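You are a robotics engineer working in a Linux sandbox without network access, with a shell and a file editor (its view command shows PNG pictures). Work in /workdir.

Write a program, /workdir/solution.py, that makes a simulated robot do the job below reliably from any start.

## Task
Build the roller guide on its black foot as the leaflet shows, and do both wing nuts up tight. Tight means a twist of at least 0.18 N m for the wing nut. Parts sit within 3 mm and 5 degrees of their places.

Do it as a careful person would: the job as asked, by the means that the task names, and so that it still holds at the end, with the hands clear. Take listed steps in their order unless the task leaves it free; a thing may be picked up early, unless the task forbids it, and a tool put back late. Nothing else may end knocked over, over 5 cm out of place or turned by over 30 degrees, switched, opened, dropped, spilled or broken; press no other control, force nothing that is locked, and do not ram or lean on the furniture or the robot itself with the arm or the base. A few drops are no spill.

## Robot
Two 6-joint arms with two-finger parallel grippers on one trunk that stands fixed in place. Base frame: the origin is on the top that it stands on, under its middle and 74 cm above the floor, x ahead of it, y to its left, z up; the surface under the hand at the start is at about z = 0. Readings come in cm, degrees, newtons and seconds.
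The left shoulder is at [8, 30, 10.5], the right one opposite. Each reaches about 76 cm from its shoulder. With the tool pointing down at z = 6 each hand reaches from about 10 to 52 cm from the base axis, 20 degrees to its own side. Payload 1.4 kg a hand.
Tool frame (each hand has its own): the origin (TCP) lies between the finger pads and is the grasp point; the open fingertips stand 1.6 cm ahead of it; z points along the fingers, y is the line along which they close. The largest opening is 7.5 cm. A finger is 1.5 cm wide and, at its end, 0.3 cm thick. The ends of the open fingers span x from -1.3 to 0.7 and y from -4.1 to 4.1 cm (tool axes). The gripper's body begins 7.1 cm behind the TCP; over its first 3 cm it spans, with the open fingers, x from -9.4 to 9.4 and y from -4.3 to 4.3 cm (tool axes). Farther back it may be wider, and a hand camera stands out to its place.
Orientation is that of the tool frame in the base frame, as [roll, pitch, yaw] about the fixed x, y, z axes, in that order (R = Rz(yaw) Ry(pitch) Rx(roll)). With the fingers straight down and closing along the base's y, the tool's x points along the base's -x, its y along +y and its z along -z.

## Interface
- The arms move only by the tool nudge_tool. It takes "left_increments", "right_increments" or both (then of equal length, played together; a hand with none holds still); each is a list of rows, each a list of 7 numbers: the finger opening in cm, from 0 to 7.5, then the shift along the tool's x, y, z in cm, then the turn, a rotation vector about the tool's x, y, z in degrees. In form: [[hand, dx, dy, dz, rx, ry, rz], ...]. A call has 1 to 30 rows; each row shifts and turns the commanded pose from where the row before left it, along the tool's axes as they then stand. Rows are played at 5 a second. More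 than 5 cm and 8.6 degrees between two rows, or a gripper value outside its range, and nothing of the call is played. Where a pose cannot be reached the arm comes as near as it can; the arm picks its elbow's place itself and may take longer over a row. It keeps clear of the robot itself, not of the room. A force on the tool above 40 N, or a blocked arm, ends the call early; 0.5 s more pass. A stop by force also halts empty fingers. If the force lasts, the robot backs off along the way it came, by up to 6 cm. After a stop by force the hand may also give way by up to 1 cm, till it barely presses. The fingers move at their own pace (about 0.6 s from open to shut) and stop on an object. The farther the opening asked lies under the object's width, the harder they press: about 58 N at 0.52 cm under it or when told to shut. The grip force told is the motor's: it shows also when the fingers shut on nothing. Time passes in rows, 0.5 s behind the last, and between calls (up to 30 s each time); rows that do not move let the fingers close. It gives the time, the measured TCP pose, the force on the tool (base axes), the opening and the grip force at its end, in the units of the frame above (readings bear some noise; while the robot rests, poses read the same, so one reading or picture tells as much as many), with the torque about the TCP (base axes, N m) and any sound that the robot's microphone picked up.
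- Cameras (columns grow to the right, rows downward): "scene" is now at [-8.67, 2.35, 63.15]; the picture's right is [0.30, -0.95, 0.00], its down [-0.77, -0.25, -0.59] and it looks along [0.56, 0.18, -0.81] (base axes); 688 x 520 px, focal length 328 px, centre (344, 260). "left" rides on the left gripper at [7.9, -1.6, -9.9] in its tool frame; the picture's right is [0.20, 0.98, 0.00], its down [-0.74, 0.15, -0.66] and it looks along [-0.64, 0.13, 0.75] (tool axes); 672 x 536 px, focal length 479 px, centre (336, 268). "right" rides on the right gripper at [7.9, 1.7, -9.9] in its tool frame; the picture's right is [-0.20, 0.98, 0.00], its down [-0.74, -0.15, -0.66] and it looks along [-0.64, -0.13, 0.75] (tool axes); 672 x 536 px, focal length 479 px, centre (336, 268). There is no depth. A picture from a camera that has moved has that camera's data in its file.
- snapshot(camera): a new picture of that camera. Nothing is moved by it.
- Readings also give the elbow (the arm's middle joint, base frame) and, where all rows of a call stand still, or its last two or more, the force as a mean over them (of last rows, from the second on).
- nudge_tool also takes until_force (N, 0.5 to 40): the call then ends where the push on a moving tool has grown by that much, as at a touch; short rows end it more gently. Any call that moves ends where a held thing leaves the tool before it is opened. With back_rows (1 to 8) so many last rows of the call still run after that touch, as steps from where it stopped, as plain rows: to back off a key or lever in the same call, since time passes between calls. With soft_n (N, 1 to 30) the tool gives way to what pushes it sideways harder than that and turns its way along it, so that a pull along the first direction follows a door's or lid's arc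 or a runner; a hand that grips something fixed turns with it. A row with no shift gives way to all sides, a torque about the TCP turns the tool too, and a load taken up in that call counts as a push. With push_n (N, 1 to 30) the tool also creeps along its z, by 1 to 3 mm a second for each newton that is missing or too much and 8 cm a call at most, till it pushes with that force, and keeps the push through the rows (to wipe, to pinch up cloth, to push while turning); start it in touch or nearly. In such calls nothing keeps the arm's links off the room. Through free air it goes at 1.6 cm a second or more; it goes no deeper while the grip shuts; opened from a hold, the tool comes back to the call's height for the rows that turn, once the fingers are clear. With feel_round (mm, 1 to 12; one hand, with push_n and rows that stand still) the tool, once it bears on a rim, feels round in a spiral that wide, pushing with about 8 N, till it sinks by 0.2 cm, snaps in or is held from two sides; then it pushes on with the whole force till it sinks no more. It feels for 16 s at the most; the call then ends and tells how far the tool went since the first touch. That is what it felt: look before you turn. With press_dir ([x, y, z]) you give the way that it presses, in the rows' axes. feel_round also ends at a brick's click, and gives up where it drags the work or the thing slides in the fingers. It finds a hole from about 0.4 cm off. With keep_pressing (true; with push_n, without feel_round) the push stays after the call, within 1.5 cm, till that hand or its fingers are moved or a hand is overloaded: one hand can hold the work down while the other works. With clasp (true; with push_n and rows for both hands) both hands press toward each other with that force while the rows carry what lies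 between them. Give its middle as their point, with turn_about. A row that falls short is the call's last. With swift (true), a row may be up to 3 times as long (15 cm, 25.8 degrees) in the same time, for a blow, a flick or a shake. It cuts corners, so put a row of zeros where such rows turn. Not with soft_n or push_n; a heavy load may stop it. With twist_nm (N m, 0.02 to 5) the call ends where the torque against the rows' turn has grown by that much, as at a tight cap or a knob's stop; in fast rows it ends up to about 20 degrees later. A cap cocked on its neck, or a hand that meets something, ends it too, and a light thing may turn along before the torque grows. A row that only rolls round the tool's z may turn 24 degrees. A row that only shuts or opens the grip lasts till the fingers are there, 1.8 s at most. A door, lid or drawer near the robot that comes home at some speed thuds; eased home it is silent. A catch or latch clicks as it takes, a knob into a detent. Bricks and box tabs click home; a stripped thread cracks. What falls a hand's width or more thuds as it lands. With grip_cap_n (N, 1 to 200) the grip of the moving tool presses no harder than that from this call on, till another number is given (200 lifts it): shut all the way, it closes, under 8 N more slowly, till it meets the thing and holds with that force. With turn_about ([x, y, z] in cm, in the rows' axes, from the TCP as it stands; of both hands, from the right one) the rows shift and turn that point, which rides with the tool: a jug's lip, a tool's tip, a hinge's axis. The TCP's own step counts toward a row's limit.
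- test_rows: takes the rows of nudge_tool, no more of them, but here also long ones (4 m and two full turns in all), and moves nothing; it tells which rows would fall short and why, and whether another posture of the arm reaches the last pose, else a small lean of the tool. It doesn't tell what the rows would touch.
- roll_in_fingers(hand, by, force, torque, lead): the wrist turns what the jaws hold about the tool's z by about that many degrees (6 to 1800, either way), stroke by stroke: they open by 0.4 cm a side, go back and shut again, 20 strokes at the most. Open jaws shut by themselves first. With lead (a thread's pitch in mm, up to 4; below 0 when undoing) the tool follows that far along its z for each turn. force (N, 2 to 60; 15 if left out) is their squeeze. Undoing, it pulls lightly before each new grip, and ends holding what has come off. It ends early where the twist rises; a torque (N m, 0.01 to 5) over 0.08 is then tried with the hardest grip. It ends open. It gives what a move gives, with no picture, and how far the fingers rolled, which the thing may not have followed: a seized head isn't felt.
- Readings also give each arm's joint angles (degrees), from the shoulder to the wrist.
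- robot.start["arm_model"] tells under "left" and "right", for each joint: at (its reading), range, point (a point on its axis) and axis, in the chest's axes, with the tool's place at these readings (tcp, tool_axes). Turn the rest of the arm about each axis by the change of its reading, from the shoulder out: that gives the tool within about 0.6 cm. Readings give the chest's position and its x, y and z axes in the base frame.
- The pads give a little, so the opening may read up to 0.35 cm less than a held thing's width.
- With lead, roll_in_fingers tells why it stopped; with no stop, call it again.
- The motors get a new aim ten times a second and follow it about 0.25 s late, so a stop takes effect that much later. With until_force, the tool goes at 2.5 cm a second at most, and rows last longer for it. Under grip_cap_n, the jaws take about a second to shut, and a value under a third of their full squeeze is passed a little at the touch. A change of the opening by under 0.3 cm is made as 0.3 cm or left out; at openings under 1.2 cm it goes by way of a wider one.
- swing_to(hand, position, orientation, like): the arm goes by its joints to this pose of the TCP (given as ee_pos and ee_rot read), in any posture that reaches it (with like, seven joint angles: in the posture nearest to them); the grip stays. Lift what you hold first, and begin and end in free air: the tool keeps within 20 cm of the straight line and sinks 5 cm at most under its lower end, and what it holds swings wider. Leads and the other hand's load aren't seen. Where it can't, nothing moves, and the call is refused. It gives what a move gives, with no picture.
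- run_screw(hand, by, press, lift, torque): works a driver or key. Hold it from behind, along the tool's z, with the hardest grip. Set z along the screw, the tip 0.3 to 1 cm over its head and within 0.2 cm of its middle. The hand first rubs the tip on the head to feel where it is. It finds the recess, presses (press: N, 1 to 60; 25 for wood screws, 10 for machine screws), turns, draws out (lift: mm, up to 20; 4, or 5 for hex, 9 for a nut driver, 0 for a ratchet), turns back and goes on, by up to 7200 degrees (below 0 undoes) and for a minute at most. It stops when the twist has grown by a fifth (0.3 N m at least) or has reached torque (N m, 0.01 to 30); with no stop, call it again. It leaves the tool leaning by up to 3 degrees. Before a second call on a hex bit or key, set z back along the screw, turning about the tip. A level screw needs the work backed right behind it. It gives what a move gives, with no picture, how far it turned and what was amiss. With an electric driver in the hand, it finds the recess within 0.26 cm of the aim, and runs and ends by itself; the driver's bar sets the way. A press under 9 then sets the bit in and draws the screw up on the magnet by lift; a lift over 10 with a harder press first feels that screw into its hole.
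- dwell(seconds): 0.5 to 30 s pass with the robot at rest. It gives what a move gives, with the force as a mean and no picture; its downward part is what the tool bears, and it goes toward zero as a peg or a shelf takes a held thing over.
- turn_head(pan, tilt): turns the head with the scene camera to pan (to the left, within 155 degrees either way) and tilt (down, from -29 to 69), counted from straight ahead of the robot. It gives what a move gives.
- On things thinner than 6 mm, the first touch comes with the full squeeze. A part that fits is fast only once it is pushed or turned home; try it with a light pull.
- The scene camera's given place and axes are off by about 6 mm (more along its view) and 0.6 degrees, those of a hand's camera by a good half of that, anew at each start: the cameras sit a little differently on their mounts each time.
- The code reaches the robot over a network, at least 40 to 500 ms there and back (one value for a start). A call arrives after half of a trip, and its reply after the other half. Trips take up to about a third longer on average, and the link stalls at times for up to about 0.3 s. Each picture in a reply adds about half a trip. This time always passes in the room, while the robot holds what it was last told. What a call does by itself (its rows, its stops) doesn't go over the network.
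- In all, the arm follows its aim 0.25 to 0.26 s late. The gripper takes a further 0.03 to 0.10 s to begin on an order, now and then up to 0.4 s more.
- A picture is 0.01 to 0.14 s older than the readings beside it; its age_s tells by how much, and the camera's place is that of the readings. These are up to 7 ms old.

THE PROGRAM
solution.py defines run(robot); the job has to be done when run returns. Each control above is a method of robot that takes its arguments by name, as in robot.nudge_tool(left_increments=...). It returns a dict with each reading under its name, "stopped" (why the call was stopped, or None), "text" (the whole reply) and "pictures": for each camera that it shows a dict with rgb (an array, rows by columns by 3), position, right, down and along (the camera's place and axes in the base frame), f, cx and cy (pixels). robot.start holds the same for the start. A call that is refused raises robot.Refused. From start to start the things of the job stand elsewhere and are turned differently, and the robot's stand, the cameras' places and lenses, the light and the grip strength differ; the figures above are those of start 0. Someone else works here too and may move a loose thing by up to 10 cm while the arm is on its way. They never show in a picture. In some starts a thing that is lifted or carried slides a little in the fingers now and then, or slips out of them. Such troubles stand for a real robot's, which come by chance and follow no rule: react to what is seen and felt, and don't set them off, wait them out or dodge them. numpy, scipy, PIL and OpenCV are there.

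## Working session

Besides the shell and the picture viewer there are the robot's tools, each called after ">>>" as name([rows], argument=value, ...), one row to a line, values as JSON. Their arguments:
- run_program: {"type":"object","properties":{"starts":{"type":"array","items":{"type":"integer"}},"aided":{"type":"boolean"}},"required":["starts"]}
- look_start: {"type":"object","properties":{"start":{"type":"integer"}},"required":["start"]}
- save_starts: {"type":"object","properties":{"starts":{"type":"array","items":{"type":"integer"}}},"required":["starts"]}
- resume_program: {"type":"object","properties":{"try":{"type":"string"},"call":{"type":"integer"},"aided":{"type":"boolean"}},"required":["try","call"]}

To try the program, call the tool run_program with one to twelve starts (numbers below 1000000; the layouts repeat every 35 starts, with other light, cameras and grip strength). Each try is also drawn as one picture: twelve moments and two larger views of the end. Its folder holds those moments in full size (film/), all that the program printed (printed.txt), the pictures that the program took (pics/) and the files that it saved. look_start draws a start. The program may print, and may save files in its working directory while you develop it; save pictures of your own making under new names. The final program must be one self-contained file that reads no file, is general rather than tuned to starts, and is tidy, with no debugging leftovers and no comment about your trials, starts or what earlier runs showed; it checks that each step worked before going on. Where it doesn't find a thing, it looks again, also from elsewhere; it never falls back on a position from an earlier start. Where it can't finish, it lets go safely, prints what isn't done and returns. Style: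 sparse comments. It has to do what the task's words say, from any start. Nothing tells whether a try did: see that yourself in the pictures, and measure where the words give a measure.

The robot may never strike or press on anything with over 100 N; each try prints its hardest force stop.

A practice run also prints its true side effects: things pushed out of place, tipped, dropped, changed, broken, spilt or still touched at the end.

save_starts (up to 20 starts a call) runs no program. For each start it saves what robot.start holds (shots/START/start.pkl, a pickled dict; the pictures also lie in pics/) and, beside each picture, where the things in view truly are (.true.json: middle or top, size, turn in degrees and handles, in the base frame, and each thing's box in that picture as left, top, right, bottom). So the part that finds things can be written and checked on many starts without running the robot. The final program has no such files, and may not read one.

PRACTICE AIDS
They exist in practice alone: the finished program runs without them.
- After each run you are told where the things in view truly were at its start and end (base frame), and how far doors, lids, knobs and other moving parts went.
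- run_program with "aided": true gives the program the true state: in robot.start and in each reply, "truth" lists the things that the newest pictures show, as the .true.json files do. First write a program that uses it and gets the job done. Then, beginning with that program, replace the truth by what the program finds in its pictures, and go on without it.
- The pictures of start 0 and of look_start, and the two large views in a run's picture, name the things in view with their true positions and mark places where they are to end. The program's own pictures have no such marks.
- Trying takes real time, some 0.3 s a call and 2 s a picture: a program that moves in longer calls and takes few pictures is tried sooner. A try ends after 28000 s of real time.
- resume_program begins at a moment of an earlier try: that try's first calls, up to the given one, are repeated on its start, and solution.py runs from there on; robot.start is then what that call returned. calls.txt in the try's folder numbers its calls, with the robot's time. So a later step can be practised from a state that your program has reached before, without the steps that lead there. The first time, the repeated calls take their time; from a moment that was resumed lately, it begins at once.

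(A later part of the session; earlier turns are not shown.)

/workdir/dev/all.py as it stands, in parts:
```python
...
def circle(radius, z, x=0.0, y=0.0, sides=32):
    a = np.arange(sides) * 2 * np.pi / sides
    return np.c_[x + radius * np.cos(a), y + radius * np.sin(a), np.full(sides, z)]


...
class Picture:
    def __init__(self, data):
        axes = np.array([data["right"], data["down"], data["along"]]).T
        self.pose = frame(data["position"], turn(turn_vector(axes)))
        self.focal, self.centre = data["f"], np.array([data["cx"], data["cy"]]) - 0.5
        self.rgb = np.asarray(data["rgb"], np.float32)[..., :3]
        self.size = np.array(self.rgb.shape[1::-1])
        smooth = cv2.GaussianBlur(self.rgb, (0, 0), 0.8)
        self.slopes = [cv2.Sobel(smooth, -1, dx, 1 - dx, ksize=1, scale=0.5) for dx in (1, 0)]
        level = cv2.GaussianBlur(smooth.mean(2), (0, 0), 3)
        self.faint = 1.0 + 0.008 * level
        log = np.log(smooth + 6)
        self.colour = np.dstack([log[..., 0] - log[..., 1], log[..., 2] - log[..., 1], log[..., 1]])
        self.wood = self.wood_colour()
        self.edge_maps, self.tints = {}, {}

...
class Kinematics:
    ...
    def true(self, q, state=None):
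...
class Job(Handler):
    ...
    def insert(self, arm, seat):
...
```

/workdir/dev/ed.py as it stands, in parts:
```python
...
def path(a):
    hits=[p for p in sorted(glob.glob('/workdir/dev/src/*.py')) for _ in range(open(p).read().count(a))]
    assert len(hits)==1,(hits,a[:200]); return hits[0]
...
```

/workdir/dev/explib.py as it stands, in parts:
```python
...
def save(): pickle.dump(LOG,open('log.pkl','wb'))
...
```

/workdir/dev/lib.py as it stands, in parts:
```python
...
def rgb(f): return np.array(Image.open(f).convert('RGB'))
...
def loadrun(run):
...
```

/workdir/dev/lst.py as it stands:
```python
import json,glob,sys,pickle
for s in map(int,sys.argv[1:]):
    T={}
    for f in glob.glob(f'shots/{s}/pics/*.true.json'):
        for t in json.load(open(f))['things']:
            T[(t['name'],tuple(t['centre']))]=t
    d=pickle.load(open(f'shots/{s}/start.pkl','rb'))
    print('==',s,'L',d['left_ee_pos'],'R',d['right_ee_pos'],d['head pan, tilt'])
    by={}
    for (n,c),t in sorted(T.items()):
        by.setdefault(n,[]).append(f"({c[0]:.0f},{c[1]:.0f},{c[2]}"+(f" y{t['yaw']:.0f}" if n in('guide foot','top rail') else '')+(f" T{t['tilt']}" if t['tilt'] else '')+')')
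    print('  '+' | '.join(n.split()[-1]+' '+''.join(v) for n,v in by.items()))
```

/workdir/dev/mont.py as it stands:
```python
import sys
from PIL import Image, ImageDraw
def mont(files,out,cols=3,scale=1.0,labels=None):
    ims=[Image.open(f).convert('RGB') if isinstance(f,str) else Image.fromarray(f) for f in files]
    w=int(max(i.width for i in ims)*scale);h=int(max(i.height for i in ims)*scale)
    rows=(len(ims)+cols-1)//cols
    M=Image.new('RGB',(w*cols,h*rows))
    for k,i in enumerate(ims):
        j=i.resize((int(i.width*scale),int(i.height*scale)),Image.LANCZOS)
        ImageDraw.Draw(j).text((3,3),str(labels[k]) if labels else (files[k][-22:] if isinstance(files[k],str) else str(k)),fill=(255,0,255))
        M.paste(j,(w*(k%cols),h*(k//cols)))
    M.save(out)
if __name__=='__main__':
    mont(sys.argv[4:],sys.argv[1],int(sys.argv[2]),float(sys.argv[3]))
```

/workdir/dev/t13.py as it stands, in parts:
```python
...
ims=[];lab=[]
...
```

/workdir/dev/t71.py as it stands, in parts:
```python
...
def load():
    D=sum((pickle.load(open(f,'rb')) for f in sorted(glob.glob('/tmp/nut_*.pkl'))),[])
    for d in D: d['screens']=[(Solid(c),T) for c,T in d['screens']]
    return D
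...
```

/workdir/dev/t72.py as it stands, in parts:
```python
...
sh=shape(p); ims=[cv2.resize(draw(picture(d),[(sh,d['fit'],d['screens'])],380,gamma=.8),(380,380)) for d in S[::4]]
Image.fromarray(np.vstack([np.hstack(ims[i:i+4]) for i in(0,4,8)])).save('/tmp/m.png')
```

View /workdir/runs/035_start29/film.png

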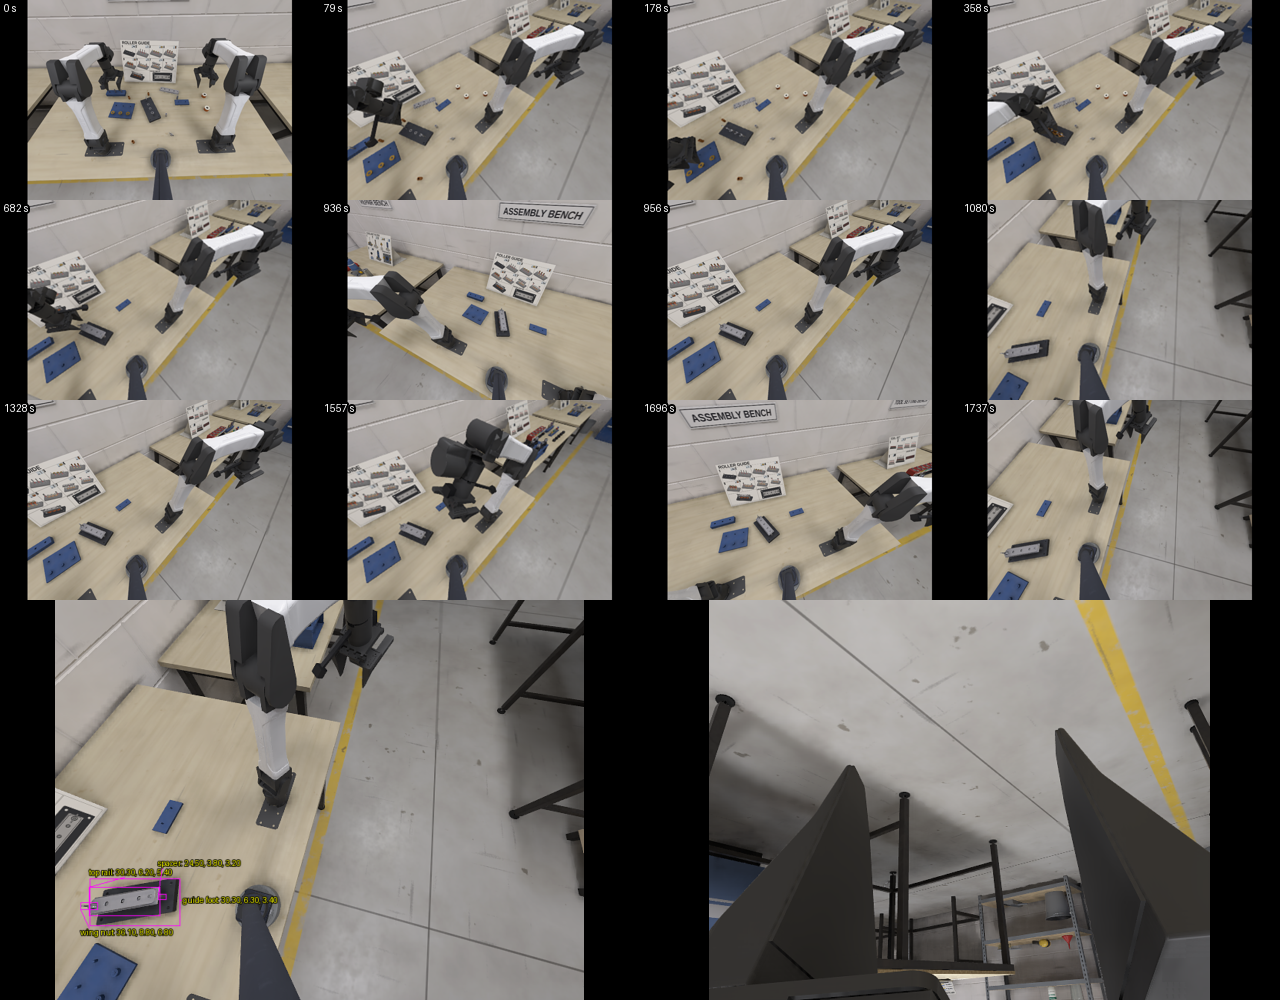

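```bash
cd /workdir; cat > /tmp/q1.py <<'E'
import pickle,sys,collections
L=pickle.load(open(sys.argv[1]+'/log.pkl','rb'))
seen=collections.OrderedDict()
for d in L:
    for t in d.get('truth') or []:
        if t['name']==sys.argv[2]:
            k=tuple(round(x) for x in t['centre'])
            seen.setdefault(k,[]).append((d['n'],d['call'],list(d['pictures'])))
for k,v in seen.items(): print(k,len(v),v[0],v[-1])
E
python /tmp/q1.py runs/035_start29 "wing nut" | head -30; ls runs/035_start29/pics | head -12; python - <<'E'
import json,glob
for s in range(35):
    T={}
    for f in glob.glob(f'/workdir/shots/{s}/pics/*.true.json'):
        d=json.load(open(f)); d=d if isinstance(d,list) else d.get('things',d)
        for t in d: T[(t['name'],tuple(t['centre']))]=1
    import collections
    c=collections.Counter(k[0] for k in T)
    want={'steel axle':3,'thrust washer':3,'bronze bush':3,'guide roller':3,'spacer':2,'top rail':1,'wing nut':2}
    print(s,{k:v-c[k] for k,v in want.items() if c[k]!=v})
E
```

```text
(13, -7, 1) 117 (0, 'start', ['scene', 'right', 'left']) (199, 'nudge_tool', [])
(36, 9, 7) 277 (500, 'snapshot', ['scene']) (776, 'nudge_tool', [])
(12, -37, 1) 8 (500, 'snapshot', ['scene']) (763, 'turn_head', [])
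000_left.json
000_left.png
000_right.json
000_right.png
000_scene.json
000_scene.png
011_scene.json
011_scene.png
013_scene.json
013_scene.png
015_scene.json
015_scene.png
0 {'thrust washer': 1, 'bronze bush': 1}
1 {'bronze bush': 1, 'wing nut': 1}
2 {'thrust washer': 1, 'wing nut': 1}
3 {'thrust washer': 2, 'bronze bush': 1}
4 {'wing nut': 2}
5 {'steel axle': 1, 'thrust washer': 1, 'bronze bush': 1}
6 {'thrust washer': 1, 'bronze bush': 1}
7 {'thrust washer': 2, 'bronze bush': 1}
8 {'wing nut': 2}
9 {'wing nut': 2}
10 {'steel axle': 2}
11 {'thrust washer': 2, 'bronze bush': 1}
12 {'wing nut': 2}
13 {'steel axle': 1, 'thrust washer': 1, 'bronze bush': 1}
14 {'thrust washer': 2}
15 {'wing nut': 2}
16 {'thrust washer': 1, 'wing nut': 1}
17 {'steel axle': 2, 'thrust washer': 1}
18 {'steel axle': 1, 'thrust washer': 1}
19 {'steel axle': 2, 'thrust washer': 1, 'bronze bush': 1}
20 {'thrust washer': 2}
21 {'bronze bush': 1, 'wing nut': 1}
22 {'bronze bush': 1, 'wing nut': 1}
23 {'thrust washer': 2, 'bronze bush': 1}
24 {'wing nut': 2}
25 {'bronze bush': 2}
26 {'wing nut': 2}
27 {'spacer': 1, 'wing nut': 1}
28 {'wing nut': 2}
29 {'guide roller': 1, 'wing nut': 1}
30 {'thrust washer': 2}
31 {'thrust washer': 1, 'wing nut': 1}
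32 {'steel axle': 3}
33 {'bronze bush': 1, 'wing nut': 1}
34 {'wing nut': 2}
```

```bash
cd /workdir; cat dev/src/h_spot.py; cat dev/lib.py
```

```text
# ---------------------------------------------------------------- finding things

HOLDERS = ("stand", "board", "tray")
ROUND = ("axle", "washer", "bush", "roller", "spacer")
NESTS = {"stand": ("axle", [(x, 0, 0.4) for x in STAND_HOLES]),
         "board": ("washer", [(x, -3, 1.7) for x in BOARD_PEGS]),
         "tray": ("spacer", [(x, 0, 0.8) for x in TRAY_PEGS])}
DECKS = {"foot": FOOT_TOP, "stand": 2.2, "board": 0.8, "tray": 0.8}
Sighting = namedtuple("Sighting", "merit kind pose")


def postures(kind):
    """The ways a thing can rest, each as (pose, the yaws worth trying)."""
    radius, _, length = SHAPES[kind].corners.max(0)
    lying = frame((-length / 2, 0, radius)) @ hinge(1, np.pi / 2)
    half = np.arange(0, 180, 12) * DEG
    if kind == "nut":
        return [(np.eye(4), half), (frame((0, 0.85, 0.68)) @ hinge(0, 100 * DEG), np.r_[half, half + np.pi])]
    if kind == "axle":
        return [(lying, half)]
    if kind in ROUND:
        return [(np.eye(4), np.zeros(1))] + [(lying, half)] * (kind != "washer")
    return [(np.eye(4), np.arange(0, 180, 6) * DEG)]


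def clouds(kind, pose):
    return [apply(pose, solid.corners) for solid in SHAPES[kind].solids]


def over(thing, pose, point):
    """Whether a point lies above the foot or a holder."""
    return np.all(np.abs(apply(inverse(pose), point[None])[0, :2]) < SHAPES[thing].corners.max(0)[:2])


def find_leaflet(picture):
    """The likeliest pose of the leaflet in a scene picture, and its merit."""
    red, blue, light = np.moveaxis(picture.colour - picture.wood, -1, 0)
    woody = ((np.abs(red) < 0.06) & (np.abs(blue) < 0.06) & (light > -0.5)).astype(np.float32)
    edges = (np.hypot(*(norm(slope) for slope in picture.slopes)) > 5 * picture.faint).astype(np.float32)
    printed = np.minimum(cv2.GaussianBlur(edges, (0, 0), 2.5) / 0.4, 1) * (1 - woody)

    def on_sheet(across, heights):
        return np.array([(0.58 * z, y, z) for y in across for z in heights])

    across, heights = np.linspace(-19, 19, 9), np.linspace(2, 24.5, 7)
    cues = ((on_sheet(across, heights), printed, 2), (on_sheet((-24.5, 24.5), heights), printed, -1),
            (on_sheet(across, [0.9]), woody, -1), (on_sheet(across, [0]) - 1.5 * X, woody, 1))
    tries = np.mgrid[20:90:2.5, -60:61:3, -70:71:7].reshape(3, -1).T
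    for step in (1, 0.3, 0):
        poses = inverse(picture.pose) @ frame(tries * (1, 1, 0)) @ hinge(2, tries[:, 2] * DEG)
        merits = sum(weight * sample(image, picture.project(apply(poses, points))).mean(1)
                     for points, image, weight in cues)
        best = tries[merits.argmax()]
        tries = best + step * np.mgrid[-3:3:9j, -3:3:9j, -7:7:9j].reshape(3, -1).T
    return merits.max(), standing(*best[:2], 0, best[2] * DEG)


def locate_leaflet(pictures):
    """The leaflet's pose from the picture that shows it best, drawn to its edges."""
    (_, pose), picture = max(((find_leaflet(picture), picture) for picture in pictures), key=lambda entry: entry[0][0])
    shape, cov = SHAPES["leaflet"], np.diag(slack(2.5, 0.3, 1.0, 4) ** 2)
    expected = inverse(picture.pose) @ pose
    guesses = search(picture, shape, expected, cov, np.ones(picture.size[::-1], np.float32), np.random.default_rng(0))
    fit = max((Fit(picture, shape, expected, cov, [], guess) for _, guess in guesses + [(0, expected)]),
              key=lambda fit: fit.score)
    pose = picture.pose @ fit.pose if fit.score > 0.5 else pose
    return standing(*pose[:2, 3], 0, heading(pose))


def swollen(mask, cells):
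    disc = cv2.getStructuringElement(cv2.MORPH_ELLIPSE, (2 * cells + 1,) * 2)
    return cv2.dilate(mask.astype(np.uint8), disc) > 0


class TopView:
    """A picture laid onto the table's plane, in which things are spotted by their silhouettes."""

    CELL = 0.15

    def __init__(self, picture, camera, low, high, screens=()):
        self.eye, self.low = camera[:3, 3], np.asarray(low, float)
        cells = np.dstack(np.meshgrid(*(np.arange(a, b, self.CELL) for a, b in zip(low, high)), [0.0]))
        seen = apply(inverse(camera), cells)
        pixels = picture.project(seen)
        self.shown = picture.inside(pixels, 0) & (seen[..., 2] > 2)
        for solid, to_solid in screens:
            self.shown[self.shown] = ~solid.hides(apply(to_solid, seen[self.shown]), to_solid[:3, 3], 0.25)
        colour = sample(picture.colour - picture.wood.astype(np.float32), pixels)
        change = colour
        for scale in ((0.08, 0.08, 0.5), (0.05, 0.06, 0.2)):
            woody = (norm(change / scale) < 1) & self.shown
            weight = woody[..., None].astype(np.float32)
            sums = cv2.blur(np.dstack([colour * weight, weight]), (45, 45))
            change = colour - sums[..., :3] / (sums[..., 3:] + 0.02)
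        red, blue, light = np.moveaxis(change, -1, 0)
        self.odd = (norm(change / (0.06, 0.07, 0.22)) > 1) | ~self.shown
        self.blue = blue - red > 0.48
        self.orange = (red > 0.15) & (red > -0.55 * blue)
        self.gold = (blue < -0.14) & ~self.orange
        self.black = (light < -0.55) & (blue > 0.05) & ~swollen(self.blue, 2)
        self.grey = self.odd & ~swollen(self.blue | self.orange | self.gold, 2)
        self.white = self.odd & (light > -0.05) & ~self.gold
        self.ground, self.dim = ~self.odd | self.blue, light < -0.8

    def cells(self, points):
        reach = self.eye[2] / np.maximum(self.eye[2] - points[..., 2:], 3)
        return ((self.eye + (points - self.eye) * reach)[..., :2] - self.low) / self.CELL

    def paint(self, canvas, clouds, corner=0, grow=0):
        """Draw the silhouettes of clouds of points."""
        for points in clouds:
            hull = cv2.convexHull((16 * (self.cells(points) - corner)).astype(np.int32))
            cv2.fillConvexPoly(canvas, hull, 1, shift=4)
            if grow:
                cv2.polylines(canvas, [hull], True, 1, int(2 * grow / self.CELL), shift=4)
        return canvas

    def silhouette(self, clouds, grow=0):
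        return self.paint(np.zeros(self.shown.shape, np.uint8), clouds, grow=grow) > 0

    def hide(self, clouds, grow):
        self.shown &= ~self.silhouette(clouds, grow)

    def place(self, cell, height):
        """The point at a height that is seen in front of a cell."""
        return self.eye + (np.r_[self.low + self.CELL * cell, 0] - self.eye) * (1 - height / self.eye[2])

    def matches(self, kind, mask, cell, scope, decks):
        """For each way a thing may rest near a cell, how much of a mask it explains, and the sighting."""
        shape = SHAPES[kind]
        rim = int(max(0.6, 0.25 * shape.radius) / self.CELL)
        for rest, yaws in postures(kind):
            middle = apply(rest, shape.middle[None])[0, 2]
            deck = max([DECKS[thing] for thing, pose in decks
                        if over(thing, pose, self.place(cell, DECKS[thing] + middle))], default=0)
            spot = frame(self.place(cell, deck + middle) - middle * Z)
            half = int(norm(self.cells(apply(spot @ rest, shape.corners)) - cell).max() * 1.15) + rim
            size = (2 * (half + scope) + 1,) * 2
            shown, filled = (cv2.getRectSubPix(np.pad(image, 1).view(np.uint8), size, (cell + 1).tolist(), None, cv2.CV_32F)
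                             for image in (self.shown, mask & self.shown))
            for yaw in yaws:
                pose = spot @ hinge(2, yaw) @ rest
                stamp = self.paint(np.zeros((2 * half + 1,) * 2, np.float32), clouds(kind, pose), cell - half)
                hits, area, near = (cv2.matchTemplate(image, pattern, cv2.TM_CCORR) for image, pattern in
                                    ((filled, stamp), (shown, stamp), (filled, np.float32(swollen(stamp, rim)))))
                merits = hits / (np.maximum(area, 0.5 * area + 0.4 * stamp.sum()) + near - hits)
                _, merit, _, best = cv2.minMaxLoc(merits)
                shift = self.place(cell + best - scope, deck + middle) - self.place(cell, deck + middle)
                merit -= 0.07 * (lean(rest) > 1)
                yield merit ** 2 * hits[best[::-1]], Sighting(merit, kind, frame(shift) @ pose)

    def spot(self, kinds, seeds, mask, areas, least, decks=()):
        """Things that fill the mask around those blobs of seeds whose area lies in a range."""
        _, labels, stats, _ = cv2.connectedComponentsWithStats((seeds & self.shown).view(np.uint8))
        sizes = stats[:, 4] * self.CELL ** 2
        found = []
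        for label in np.flatnonzero((sizes > areas[0]) & (sizes < areas[1])):
            blob = (labels == label) & seeds
            around = swollen(blob, 11) & ~swollen(blob, 5)
            if self.ground[around].mean() < 0.55 or blob[[0, -1]].any() or blob[:, [0, -1]].any():
                continue
            while (blob & self.shown).sum() * self.CELL ** 2 > areas[0]:
                cells = np.argwhere(blob & self.shown)[:, ::-1]
                cell, scope = cells.mean(0).round(), int(0.3 * np.ptp(cells, axis=0).max()) + 8
                matches = [match for kind in kinds for match in self.matches(kind, mask, cell, scope, decks)]
                _, best = max(matches, key=lambda match: match[0])
                covered = self.silhouette(clouds(best.kind, best.pose), 0.45)
                if best.merit < least or not (covered & blob & self.shown).any():
                    break
                found.append(best)
                blob &= ~covered
                if best.kind not in DECKS:
                    self.shown &= ~covered
        return found

    def big_things(self):
        """The foot and the holders."""
        laden = swollen(self.blue | self.gold | self.orange, 2)
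        found = self.spot(["foot"], self.black, self.odd & ~self.blue, (30, 400), 0.6)
        found += self.spot(HOLDERS, self.blue, laden, (20, 500), 0.5)
        for k, (merit, kind, pose) in enumerate(found):
            if kind == "board":
                pose = max(pose, pose @ hinge(2, np.pi), key=lambda T: self.gold[self.silhouette(
                    [apply(T @ frame(nest), SHAPES["washer"].corners) for nest in NESTS[kind][1]])].sum())
                found[k] = Sighting(merit, kind, pose)
        return found

    def parts(self, decks, close=False):
        """The parts on the table and on the decks, each given as (kind, pose). Steel on a deck shows only from close."""
        found = []
        for thing, pose in decks:
            if thing == "foot" and close:
                cells = self.silhouette(clouds(thing, pose), 0.3)
                self.ground |= cells
                self.grey &= ~(cells & swollen(self.dim, 1))
                self.hide(clouds(thing, pose)[1:] + [apply(pose, circle(0.75, FOOT_TOP, x)) for x in SOCKETS], 0.15)
            kind, nests = NESTS.get(thing, (None, ()))
            for nest in nests:
                cloud = clouds(kind, pose @ frame(nest))
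                cells = self.silhouette(cloud) & self.shown
                filling = self.gold if kind == "washer" else self.odd & ~self.blue
                merit = filling[cells].sum() / (cells.sum() + 20)
                if merit > (0.3 if thing == "tray" else 0.15):
                    found.append(Sighting(merit, kind, pose @ frame(nest)))
                    self.hide(cloud, 0.45)
        turned = ~swollen(~swollen(self.orange | self.white, 4), 3)
        found += self.spot(["roller", "bush"], self.orange, turned, (0.8, 40), 0.4, decks)
        found += self.spot(["washer"], self.gold, self.gold, (2, 20), 0.45, decks)
        for thing, pose in decks if not close else ():
            self.hide(clouds(thing, pose), 0.75)
        found += self.spot(["rail"], self.grey, self.grey, (20, 150), 0.55)
        return found + self.spot(["spacer", "nut", "axle"], self.grey, self.grey, (1.1, 25), 0.45, decks)
import glob,sys,pickle,json
sys.path.insert(0,'/workdir/dev')
from mont import mont
from PIL import Image
exec(compile(''.join(open(f).read() for f in sorted(glob.glob('/workdir/dev/src/*.py'))),'/workdir/dev/all.py','exec'))
open('/workdir/dev/all.py','w').write(''.join(open(f).read() for f in sorted(glob.glob('/workdir/dev/src/*.py'))))
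np.set_printoptions(precision=3,suppress=True,linewidth=200)
def rgb(f): return np.array(Image.open(f).convert('RGB'))
def start(s): return pickle.load(open(f'/workdir/shots/{s}/start.pkl','rb'))
def loadrun(run):
    L=pickle.load(open(run+'/log.pkl','rb')); fs=sorted((f for f in glob.glob(run+'/pics/*.png') if '/000_' not in f),key=lambda f:int(f.split('/')[-1].split('_')[0]))
    for h,p in L[0]['pictures'].items(): p['rgb']=rgb(f'{run}/pics/000_{h}.png')
    out=[];last=None;k=0
    for d in L[1:]:
        if d['pictures']:
            (h,pd),=d['pictures'].items(); out.append(dict(pd,file=fs[k],hand=h,rd=last,n=d['n'],truth=d.get('truth')));k+=1
        else:last=d
    return L,out
def pic(d): return Picture(dict(d,rgb=rgb(d['file'])))
def draw(picture,items,S=3,box=None,gamma=1):
    im=(255*(picture.rgb/255)**gamma).astype(np.uint8)
    px=[(Outline(picture,sh,T,sc).pixels) for sh,T,sc in items]
    if box is None:
        a=np.vstack(px); c=(a.min(0)+a.max(0))/2; r=(a.max(0)-a.min(0)).max()/2+12; box=np.r_[c-r,c+r]
    x0,y0,x1,y1=np.array(box).astype(int)
    im=np.pad(im,((400,400),(400,400),(0,0)))[y0+400:y1+400,x0+400:x1+400]
    if S>20:S=S/(x1-x0)
    im=cv2.resize(im,None,fx=S,fy=S,interpolation=cv2.INTER_CUBIC)
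    for k,p in enumerate(px):
        for u in p: cv2.circle(im,tuple((((u-[x0,y0]+.5)*S-.5)*16).astype(int)),14,[(255,0,0),(0,255,0),(0,255,255)][k%3],-1,cv2.LINE_AA,4)
    return im
exec(open('/workdir/dev/debug.py').read())
def say(*a):print(*[('%.2f' % x if isinstance(x, float) else x) for x in a])
def keep(j):pass
PROXY=None

import types as _types
_mod = _types.ModuleType('job'); sys.modules['job'] = _mod
for _k, _v in list(globals().items()):
    if isinstance(_v, type): setattr(_mod, _k, _v)
class _U(pickle.Unpickler):
    def persistent_load(s, k): return None
def state(path): return _U(open(path,'rb')).load()
def shot(run,n): return next(d for d in loadrun(run)[1] if d['n']==n)
```

```bash
cd /workdir/dev; export OMP_NUM_THREADS=1; cat > /tmp/q2.py <<'E'
import sys; sys.path.insert(0,'/workdir/dev')
from lib import *
run=sys.argv[1]; P=np.array(eval(sys.argv[2]),float); cam=sys.argv[3] if len(sys.argv)>3 else 'scene'
L,S=loadrun(run); ims=[]
for d in S:
    if cam!='all' and (d['hand']=='scene')!=(cam=='scene'): continue
    if len(sys.argv)>4 and not int(sys.argv[4])<=d['n']<=int(sys.argv[5]): continue
    p=np.array([d['right'],d['down'],d['along']])@(P-d['position'])
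    u=p[:2]/p[2]*d['f']+[d['cx'],d['cy']]
    if p[2]>0 and 0<u[0]<2*d['cx'] and 0<u[1]<2*d['cy']:
        im=np.pad(rgb(d['file']),((90,90),(90,90),(0,0)))[int(u[1]):int(u[1])+180,int(u[0]):int(u[0])+180]
        im=cv2.resize(im,(300,300),interpolation=cv2.INTER_CUBIC); cv2.circle(im,(150,150),30,(255,0,0),1)
        cv2.putText(im,'%d %s'%(d['n'],d['hand']),(3,15),0,.5,(255,255,0),1); ims.append(im)
print(len(ims)); ims=ims[:20]
while len(ims)%5: ims.append(ims[0]*0)
Image.fromarray(np.vstack([np.hstack(ims[i:i+5]) for i in range(0,len(ims),5)])).save('/tmp/m.png')
E
cp /tmp/q2.py where.py; python where.py /workdir/runs/035_start29 "(12,-37,1)" all
```

```text
22
```

View /tmp/m.png

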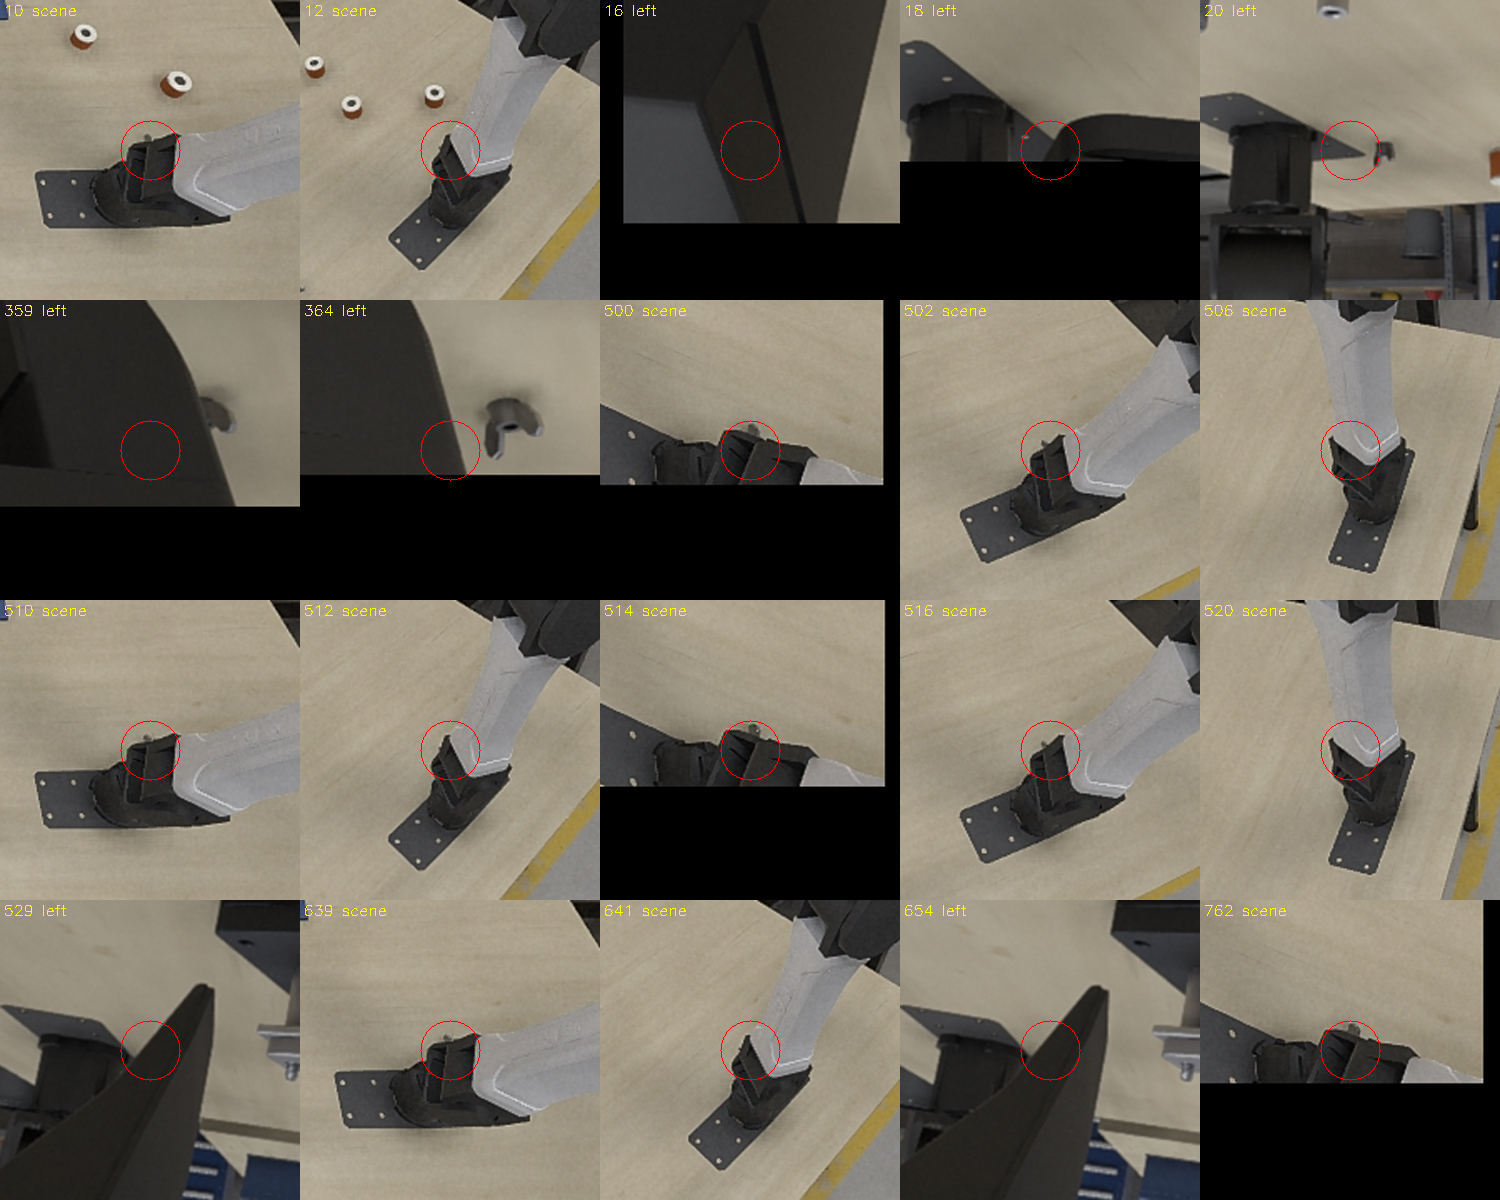

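```bash
cd /workdir; grep -vE "   (see|ask|aim|rival) " runs/035_start31/say.txt | cut -c1-230 | awk '$1>=200' | grep -vE "wound|spotted|miss|survey" | head -90; python dev/lst.py 31; python /tmp/q1.py runs/035_start31 "guide roller" | head
```

```text
206  349 sunk [0. 0.] [ 1.   0.4 50.8 -1.1 -0.3] [-0.93 -0.09  0.66]
211  354 TRUE bush [ 3.57 -0.04  3.3 ] tilt 0 yaw 147.0 foot [32.8, 7.0] 102.00
211  354 plan roller [14.931  4.588  1.297] left cost 0.2 tilt 10 goal [33.163  3.068  3.4  ]
213  358 replan left cost 0.2 tilt 10 goal [33.145  3.064  3.398]
215  361 at grasp [ 1.053 -0.414  0.474]
216  363 shut 3.08 [ 0.42 -1.17  2.65]
218  365 in hand [ 1.087 -1.565  2.42  -0.749 -0.426 -0.123]
224  377 sunk [0. 0.] [ 0.6  0.6 39.9 -1.   0.1] [-1.78  0.83  0.15]
229  382 TRUE roller [-3.59 -0.05  3.2 ] tilt 0 yaw 5.0 foot [32.8, 7.0] 102.00
229  382 plan roller [42.74   6.415  1.3  ] left cost 0.3 tilt 10 goal [32.393  6.551  3.4  ]
231  386 replan left cost 0.3 tilt 10 goal [32.333  6.561  3.402]
233  390 at grasp [-0.004  0.017 -0.884]
234  392 shut 3.08 [-3.19  1.72  1.31]
236  393 in hand [-0.261  0.296 -0.807 -0.054 -0.111 -0.027]
244  410 sunk [0. 0.] [ 1.2  0.9 38.5 -1.5 -0. ] [-0.71  0.53  0.37]
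249  415 TRUE roller [-0.   0.   3.2] tilt 0 yaw -48.0 foot [32.8, 7.0] 102.00
249  415 SETBACK no roller was seen
259  434 SETBACK no roller was seen
265  449 SETBACK no roller was seen
365  697 SETBACK no roller was seen
464  938 SETBACK no roller was seen
565 1181 SETBACK no roller was seen
604 1244 plan roller [7.231 2.027 1.302] left cost 3.0 tilt 30 goal [31.564 10.072  3.403]
612 1249 replan left cost 3.0 tilt 20 goal [31.543 10.063  3.403]
623 1258 replan left cost 2.8 tilt 30 goal [31.536 10.053  3.402]
634 1268 replan left cost 2.8 tilt 30 goal [31.535 10.054  3.403]
636 1272 at grasp [ 1.989 -1.009  0.877]
637 1274 shut 3.08 [0.12 0.82 1.75]
639 1276 in hand [-1.896 -0.597  1.973 -0.302  0.775  0.028]
646 1291 sunk [0. 0.] [ 1.   0.5 39.2 -1.2 -0.4] [-0.4   0.36  1.15]
651 1296 TRUE roller [3.59 0.05 3.2 ] tilt 0 yaw -79.0 foot [32.8, 7.0] 102.00
651 1296 plan spacer [42.055 -0.017  1.6  ] left cost 0.6 tilt 15 goal [33.427  0.367  4.99 ]
653 1301 replan left cost 0.6 tilt 15 goal [33.447  0.356  4.994]
657 1308 at grasp [-0.407 -1.737 -2.61 ]
661 1314 at grasp [-2.614  1.486 -2.685]
665 1321 at grasp [ 1.401 -1.328 -1.499]
666 1322 shut 1.21 [-3.99  2.83  0.75]
668 1324 in hand [ 1.241 -1.126 -0.289  0.259  0.2   -0.002]
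675 1336 sunk [0. 0.] [-0.  -0.5 61.  -0.8  0.2] [-1.35  0.65  0.87]
680 1342 TRUE spacer [-6.36 -0.08  3.2 ] tilt 0 yaw -110.0 foot [32.8, 7.0] 102.00
681 1342 plan spacer [ 17.242 -17.932   1.6  ] left cost 0.5 tilt 15 goal [31.025 12.768  5.008]
684 1346 replan left cost 0.5 tilt 15 goal [31.027 12.777  5.007]
688 1353 at grasp [ 1.566 -2.33  -0.652]
689 1354 shut 1.17 [-0.64  1.68  0.61]
691 1356 in hand [ 0.518 -1.148 -0.17   0.678  0.164  0.014]
696 1366 sunk [0. 0.] [ 0.1 -0.6 58.8 -0.9 -1. ] [ 0.4  -0.96  1.05]
701 1371 TRUE spacer [6.24 0.   3.2 ] tilt 0 yaw -168.0 foot [32.8, 7.0] 102.00
701 1371 plan rail [28.939  7.799  0.6  ] left cost 12.3 tilt 10 goal [32.217  6.613  4.8  ]
703 1404 SETBACK no rail where one was expected
704 1407 plan rail [ 38.438 -34.147   0.6  ] right cost 2.7 tilt 10 goal [32.183  6.461  4.799]
723 1451 replan right cost 1.1 tilt 10 goal [33.186  7.877  4.803]
725 1455 at grasp [ 0.945 -0.786  0.338]
726 1456 shut 3.08 [-0.34  0.    3.37]
727 1457 STOP stopped in row 6 (right hand): the held thing left the tool; the commanded pose is now the
727 1457 SETBACK the right arm was stopped: stopped in row 6 (right hand): the held thing left the tool; the commanded pose is now the measured one
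731 1463 plan rail [ 38.858 -33.28    0.597] right cost 1.9 tilt 10 goal [33.169  7.823  4.802]
733 1466 replan right cost 1.9 tilt 10 goal [33.146  7.857  4.801]
735 1469 at grasp [ 0.54  -0.277 -0.396]
736 1470 shut 3.08 [ 1.23 -0.35  3.01]
738 1472 in hand [ 0.799  0.013  0.349 -0.155 -0.108 -0.219]
739 1475 STOP stopped in row 6 (right hand): the held thing left the tool; the commanded pose is now the
739 1475 SETBACK the right arm was stopped: stopped in row 6 (right hand): the held thing left the tool; the commanded pose is now the measured one
742 1478 plan rail [ 39.35  -31.784   0.6  ] right cost 2.5 tilt 10 goal [33.143  7.831  4.802]
744 1481 replan right cost 2.5 tilt 10 goal [33.176  7.847  4.802]
746 1485 at grasp [ 0.     0.086 -0.352]
747 1486 shut 3.04 [-0.69  0.14  2.13]
749 1488 in hand [ 0.307  0.007 -0.114  0.088 -0.025 -0.267]
758 1504 sunk [0. 0.] [-1.3 -0.1 55.3  0.2 -1. ] [-2.47 -3.31 -2.47]
763 1509 TRUE rail [-0.1   0.02  5.4 ] tilt 0 yaw 102.0 foot [32.8, 7.0] 102.00
781 1509 plan nut [8.498 2.431 0.534] none
786 1557 SETBACK no nut where one was expected
786 1557 plan nut [27.277  6.953  0.84 ] left cost 7.5 tilt 6 goal [34.344  1.682  6.076]
788 1562 SETBACK no nut where one was expected
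789 1566 plan nut [ 24.993 -14.113   0.841] right cost 4.3 tilt 0 goal [33.85   1.521  6.067]
794 1584 replan right cost 3.4 tilt 0 goal [33.845  1.502  6.067]
796 1589 at grasp [1.442 0.868 0.834]
797 1590 shut 1.21 [-0.6  -0.48  1.16]
799 1592 in hand [ 1.478  0.05   1.218 -0.651  0.248 -0.435]
806 1606 sunk [0. 0.] [-1.2 -0.3 65.8 -0.3  0.2] [-0.77 -0.55  2.92]
807 1612 started [-0.7 -1.2 67.   0.   0.4] [2.8 4.7 4.2] [-0.17  0.03  0.07]
812 1622 TRUE nut [-6.33  0.02  7.4 ] tilt 0 yaw -39.0 foot [32.8, 7.0] 102.00
814 1624 stroke 1.0 z 6.53 from 182.44 w 1.29 pad [-0.101  0.017  6.769]
819 1639 TRUE nut [-6.31  0.12  7.3 ] tilt 0 yaw 140.0 foot [32.8, 7.0] 102.00
821 1642 stroke 2.0 z 6.49 from 180.64 w 1.25 pad [-0.06   0.006  6.782]
826 1656 TRUE nut [-6.22 -0.01  7.3 ] tilt 0 yaw -40.0 foot [32.8, 6.9] 101.00
828 1660 stroke 3.0 z 6.44 from 181.15 w 1.25 pad [-0.127 -0.036  6.723]
833 1674 TRUE nut [-6.24 -0.11  7.2 ] tilt 0 yaw 139.0 foot [32.7, 6.9] 101.00
835 1677 stroke 4.0 z 6.39 from 180.19 w 1.21 pad [-0.08   0.009  6.79 ]
840 1692 TRUE nut [-6.32  0.01  7.2 ] tilt 0 yaw -41.0 foot [32.7, 6.9] 101.00
842 1694 stroke 5.0 z 6.34 from 180.18 w 1.25 pad [-0.05   0.006  6.653]
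== 31 L [39.66, 29.53, 11.79] R [39.99, -29.42, 12.41] [4.4, 61.2]
  bush (18,13,1.4)(29,21,1.4)(40,25,1.4) | foot (33,7,3.4 y102) | roller (8,2,1.3)(15,5,1.3)(44,7,1.3) | spacer (18,-18,1.6)(43,1,1.6) | axle (42,45,3.1)(44,41,3.1)(45,37,3.1) | washer (21,36,1.9)(22,32,1.9) | rail (40,-34,0.6 y15) | nut (40,-25,0.9)
(44, 7, 1) 235 (0, 'start', ['scene', 'right', 'left']) (234, 'nudge_tool', [])
(8, 2, 1) 638 (0, 'start', ['scene', 'right', 'left']) (637, 'nudge_tool', [])
(15, 5, 1) 217 (0, 'start', ['scene', 'right', 'left']) (216, 'nudge_tool', [])
(15, 5, 5) 2 (217, 'nudge_tool', []) (218, 'snapshot', ['left'])
(34, 4, 9) 2 (219, 'nudge_tool', []) (220, 'snapshot', ['left'])
(34, 3, 8) 3 (221, 'nudge_tool', []) (223, 'nudge_tool', [])
(34, 4, 5) 1 (224, 'nudge_tool', []) (224, 'nudge_tool', [])
(34, 4, 4) 2 (225, 'nudge_tool', []) (226, 'snapshot', ['left'])
(34, 4, 3) 594 (227, 'nudge_tool', []) (820, 'nudge_tool', [])
(43, 7, 5) 2 (235, 'nudge_tool', []) (236, 'snapshot', ['left'])
```

```bash
cd /workdir; cat > dev/layouts.py <<'E'
import json,glob,pickle,collections,re,numpy as np
want={'steel axle':3,'thrust washer':3,'bronze bush':3,'guide roller':3,'spacer':2,'top rail':1,'wing nut':2,'guide foot':1}
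A=collections.defaultdict(dict); full=collections.defaultdict(list)
def add(s,T):
    for t in T:
        if t['name'] in want and (t['centre'][2]<2.05 or t['name'] in('steel axle','guide foot') or t['name']=='spacer' and t['centre'][2]<2.6 or t['name']=='bronze bush' and t['centre'][2]<2.6):
            L=A[s%35].setdefault(t['name'],[])
            if all(np.hypot(*(np.array(t['centre'])-o['centre'])[:2])>2.5 for o in L) and len(L)<want[t['name']]: L.append(t)
for s in range(35):
    for f in glob.glob(f'/workdir/shots/{s}/pics/*.true.json'):
        d=json.load(open(f)); add(s,d if isinstance(d,list) else d.get('things',d))
for r in sorted(glob.glob('/workdir/runs/*_start*')):
    s=int(r.split('start')[-1])
    try: L=pickle.load(open(r+'/log.pkl','rb'))
    except Exception: continue
    if len(L)>300: full[s%35].append(r.split('/')[-1][:3])
    for d in L:
        if d.get('truth') and d['pictures']: add(s,d['truth'])
for s in range(35):
    near=[(k.split()[-1],[round(x) for x in t['centre'][:2]]) for k,L in A[s].items() for t in L if min(np.hypot(t['centre'][0]-6,abs(t['centre'][1])-30),np.hypot(t['centre'][0]+9,t['centre'][1])+3)<16]
    print(s,full[s],{k.split()[-1]:v-len(A[s].get(k,[])) for k,v in want.items() if len(A[s].get(k,[]))!=v},near)
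pickle.dump(dict(A),open('/workdir/dev/layouts.pkl','wb'))
E
python dev/layouts.py; cat dev/dry.py
```

```text
0 ['026'] {} []
1 [] {'bush': 1, 'nut': 1} []
2 ['021', '022', '023', '032'] {} []
3 ['022', '026'] {} [('washer', [16, 39]), ('bush', [19, 27])]
4 ['022', '026'] {} []
5 ['023', '032'] {'axle': 1, 'washer': 1, 'bush': 1} []
6 ['023', '032', '035'] {} [('spacer', [17, -26])]
7 [] {'washer': 2, 'bush': 1} [('washer', [21, 34])]
8 [] {'nut': 2} []
9 ['021', '022', '023'] {} []
10 ['022', '026'] {} [('nut', [-9, -12])]
11 ['035'] {} [('bush', [16, 34]), ('roller', [14, -17])]
12 ['035'] {} [('bush', [10, 20])]
13 ['035'] {} [('bush', [12, 20])]
14 ['026'] {} [('bush', [16, 30])]
15 ['021', '026', '035'] {} [('bush', [18, 34])]
16 [] {'washer': 1, 'nut': 1} []
17 ['022', '026', '035'] {} []
18 [] {'axle': 1, 'washer': 1} []
19 [] {'axle': 2, 'washer': 1, 'bush': 1} []
20 [] {'washer': 2} [('bush', [18, 22]), ('washer', [18, 29])]
21 ['026'] {} [('foot', [19, 23]), ('bush', [16, 38])]
22 [] {'bush': 1, 'nut': 1} [('bush', [20, 25])]
23 [] {'washer': 2, 'bush': 1} [('spacer', [19, 21])]
24 [] {'nut': 2} []
25 [] {'bush': 2} []
26 [] {'nut': 2} []
27 ['035'] {'nut': 1} [('bush', [14, 24])]
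28 ['022', '035'] {} [('spacer', [16, -22])]
29 ['035'] {} [('bush', [9, 15]), ('nut', [12, -37])]
30 ['026'] {} []
31 ['035'] {} [('washer', [21, 36])]
32 ['026'] {} []
33 ['026', '035'] {} []
34 [] {'nut': 2} [('bush', [18, 29]), ('bush', [20, 24])]
"""dry run: ideal perception, kinematic robot with friction play"""
import sys; sys.path.insert(0,'dev')
import lib
from t18 import *
import types, traceback
OUT=[]
def _say(*a): OUT.append(' '.join('%.2f'%x if isinstance(x,float) else str(x) for x in a))
lib.say=_say; lib.truly=lambda *a:None
class Fake:
    class Refused(Exception):pass
    def __init__(s,st):
        s.start=st; s.k={h:Kinematics(st,h,Belief()) for h in('left','right')}
        s.C={h:k.read_pose(st) for h,k in s.k.items()}; s.q={h:k.joints(s.C[h]) for h,k in s.k.items()}
        s.w={'left':7.5,'right':7.5}; s.t=0; s.n=0; s.pics=0; s.target=0; s.twist=0
    def reply(s,short=False):
        s.n+=1; r={'stopped':None}
        if short: r['hand out of reach']=1
        for h,k in s.k.items():
            T=k.nominal(s.q[h]); r.update({h+'_ee_pos':T[:3,3],h+'_ee_rot':Rotation.from_matrix(T[:3,:3]).as_euler('xyz',degrees=True),h+'_width':s.w[h],h+'_contact_force':[0,0,0],h+'_wrist_torque':[0,0,s.twist],h+'_joint angles':[0]*7})
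        return r
    def swing_to(s,hand,position,orientation,like):
        s.C[hand]=frame(position,Rotation.from_euler('xyz',orientation,degrees=True).as_matrix()); s.q[hand]=s.k[hand].joints(s.C[hand]); s.t+=1; return s.reply()
    def test_rows(s,**kw):
        s.asks=getattr(s,'asks',0)+1
        for h,k in s.k.items():
            rows=np.array(kw.get(h+'_increments',[])).reshape(-1,7); C=s.C[h]
            assert len(rows)<=30
            if norm(rows[:,1:4]).sum()>400 or norm(rows[:,4:]).sum()>720: _say('SHORT test too long',norm(rows[:,1:4]).sum(),norm(rows[:,4:]).sum())
            for r in rows:
                C=C@small(r[1:]*np.repeat([1,DEG],3))
                if self_gap(k,k.joints(C))+k.shyness<0: return {'text':'fall short'}
        return {'text':'ok'}
    def nudge_tool(s,**kw):
        short=False
        for h,k in s.k.items():
            for r in kw.get(h+'_increments',[]):
                assert norm(np.array(r[1:4]))<=5 and norm(np.array(r[4:]))<=8.6 and 0<=r[0]<=7.5,r
                s.C[h]=s.C[h]@small(np.array(r[1:])*np.repeat([1,DEG],3)); a=k.joints(s.C[h]); s.t+=.2
                over=np.maximum(a-k.high,k.low-a)
                if over.max()>3*DEG or norm(gap(k.nominal(a),s.C[h])[:3])>1: short=True; _say('SHORT',(over/DEG).round(),norm(gap(k.nominal(a),s.C[h])[:3]))
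                if self_gap(k,a)+k.shyness<0: short=True; _say('SHORT guard',self_gap(k,a)+k.shyness)
                s.q[h]=s.q[h].clip(a-FRICTION_LAG,a+FRICTION_LAG).clip(k.low,k.high); s.w[h]=r[0] or s.target
        s.t+=.8; return s.reply(short)
GOODFIT=types.SimpleNamespace(score=np.float64(.9),share=np.float64(1),length=np.float64(300))
class Dry(Job):
    def survey(s):
        for a in s.arms: s.park(a)
        if s.foot: return
        s.leaflet=s.add('leaflet',s.L,slack(.1))
        for k,P in s.T:
            if k=='foot': s.enter(Sighting(3,k,P),.1)
            else: s.add(k,P,slack(.1),trust=3)
    def spot(s,*a): pass
    def reconsider(s,*a): pass
    def look(s,arm): s.robot.pics+=1; s.robot.t+=.3
    def track(s,view,body,*d,wary=False): return GOODFIT
    def clasp(s,part,tr): s.robot.target=tr.width-.1; return Job.clasp(s,part,tr)
    def half_turn(s,arm,nut,stroke):
        s.robot.target=1.25; s.robot.twist=.6*(nut.turned>11.5*np.pi); return Job.half_turn(s,arm,nut,stroke)
def holders(s):
    out=[]
    for t in truth(s):
        if t['name']=='thrust washer' and 'b' not in out: pass
    return out
if __name__=='__main__':
  for s in (map(int,sys.argv[1:]) if sys.argv[1:] else range(35)):
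    OUT.clear(); st=start(s); r=Fake(st); t=time.time(); j=Dry(r); j.T=layout(s); j.L=find_leaflet(Picture(st['pictures']['scene']))[1]
    n={k:sum(x.kind==k for x in SEATS)-sum(x[0]==k for x in j.T) for k in GRIPS}
    res='done'; rng=np.random.default_rng(s)
    for k,v in n.items():
        for _ in range(v if k!='axle' else 0):
            while True:
                p=np.r_[rng.uniform(12,50),rng.uniform(-25,45),0]
                if min(norm(apply(P,SHAPES[q].skin)-p).min() for q,P in j.T)>3+SHAPES[k].radius and apply(inverse(j.L),p[None])[0,0]<-6 and min(norm(p-a.base) for a in j.arms)>18: break
            j.T.append((k,standing(*p,rng.uniform(0,3))))
    if n['axle']:
        j.T=[e for e in j.T if e[0]!='axle']+[('axle',standing(40+4.5*i,-30,.4)) for i in range(3)]
    import os
    for k in os.environ.get('LIE','').split():
        i=[i for i,e in enumerate(j.T) if e[0]==k][0]; del j.T[i]
        while True:
            p=np.r_[rng.uniform(8,60),rng.uniform(-25,50),0]
            if min(norm(apply(P,SHAPES[q].skin)-p).min() for q,P in j.T)>.5+SHAPES[k].radius and apply(inverse(j.L),p[None])[0,0]<-6 and min(norm(p-a.base) for a in j.arms)>16 and norm(p)>14: break
        j.T.append((k,standing(*p,rng.uniform(0,6.3))@postures(k)[-1][0]))
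    try: j.build(); j.stand_clear()
    except Setback as e: res='FAIL %s'%e
    except Exception: res=traceback.format_exc()[-700:]
    open('/tmp/dry%d.txt'%s,'w').write('\n'.join(OUT))
    ev=[o[:60] for o in OUT if o.startswith(('SETB','slide','route','SHORT'))]
    print(s,res,'%.0fs sim %.0f calls %d pics %d asks %d relays %d'%(time.time()-t,r.t,r.n,r.pics,getattr(r,'asks',0),sum(o.startswith('set down') for o in OUT)),*list(dict.fromkeys(ev))[:4],sep=' | ',flush=True)
```

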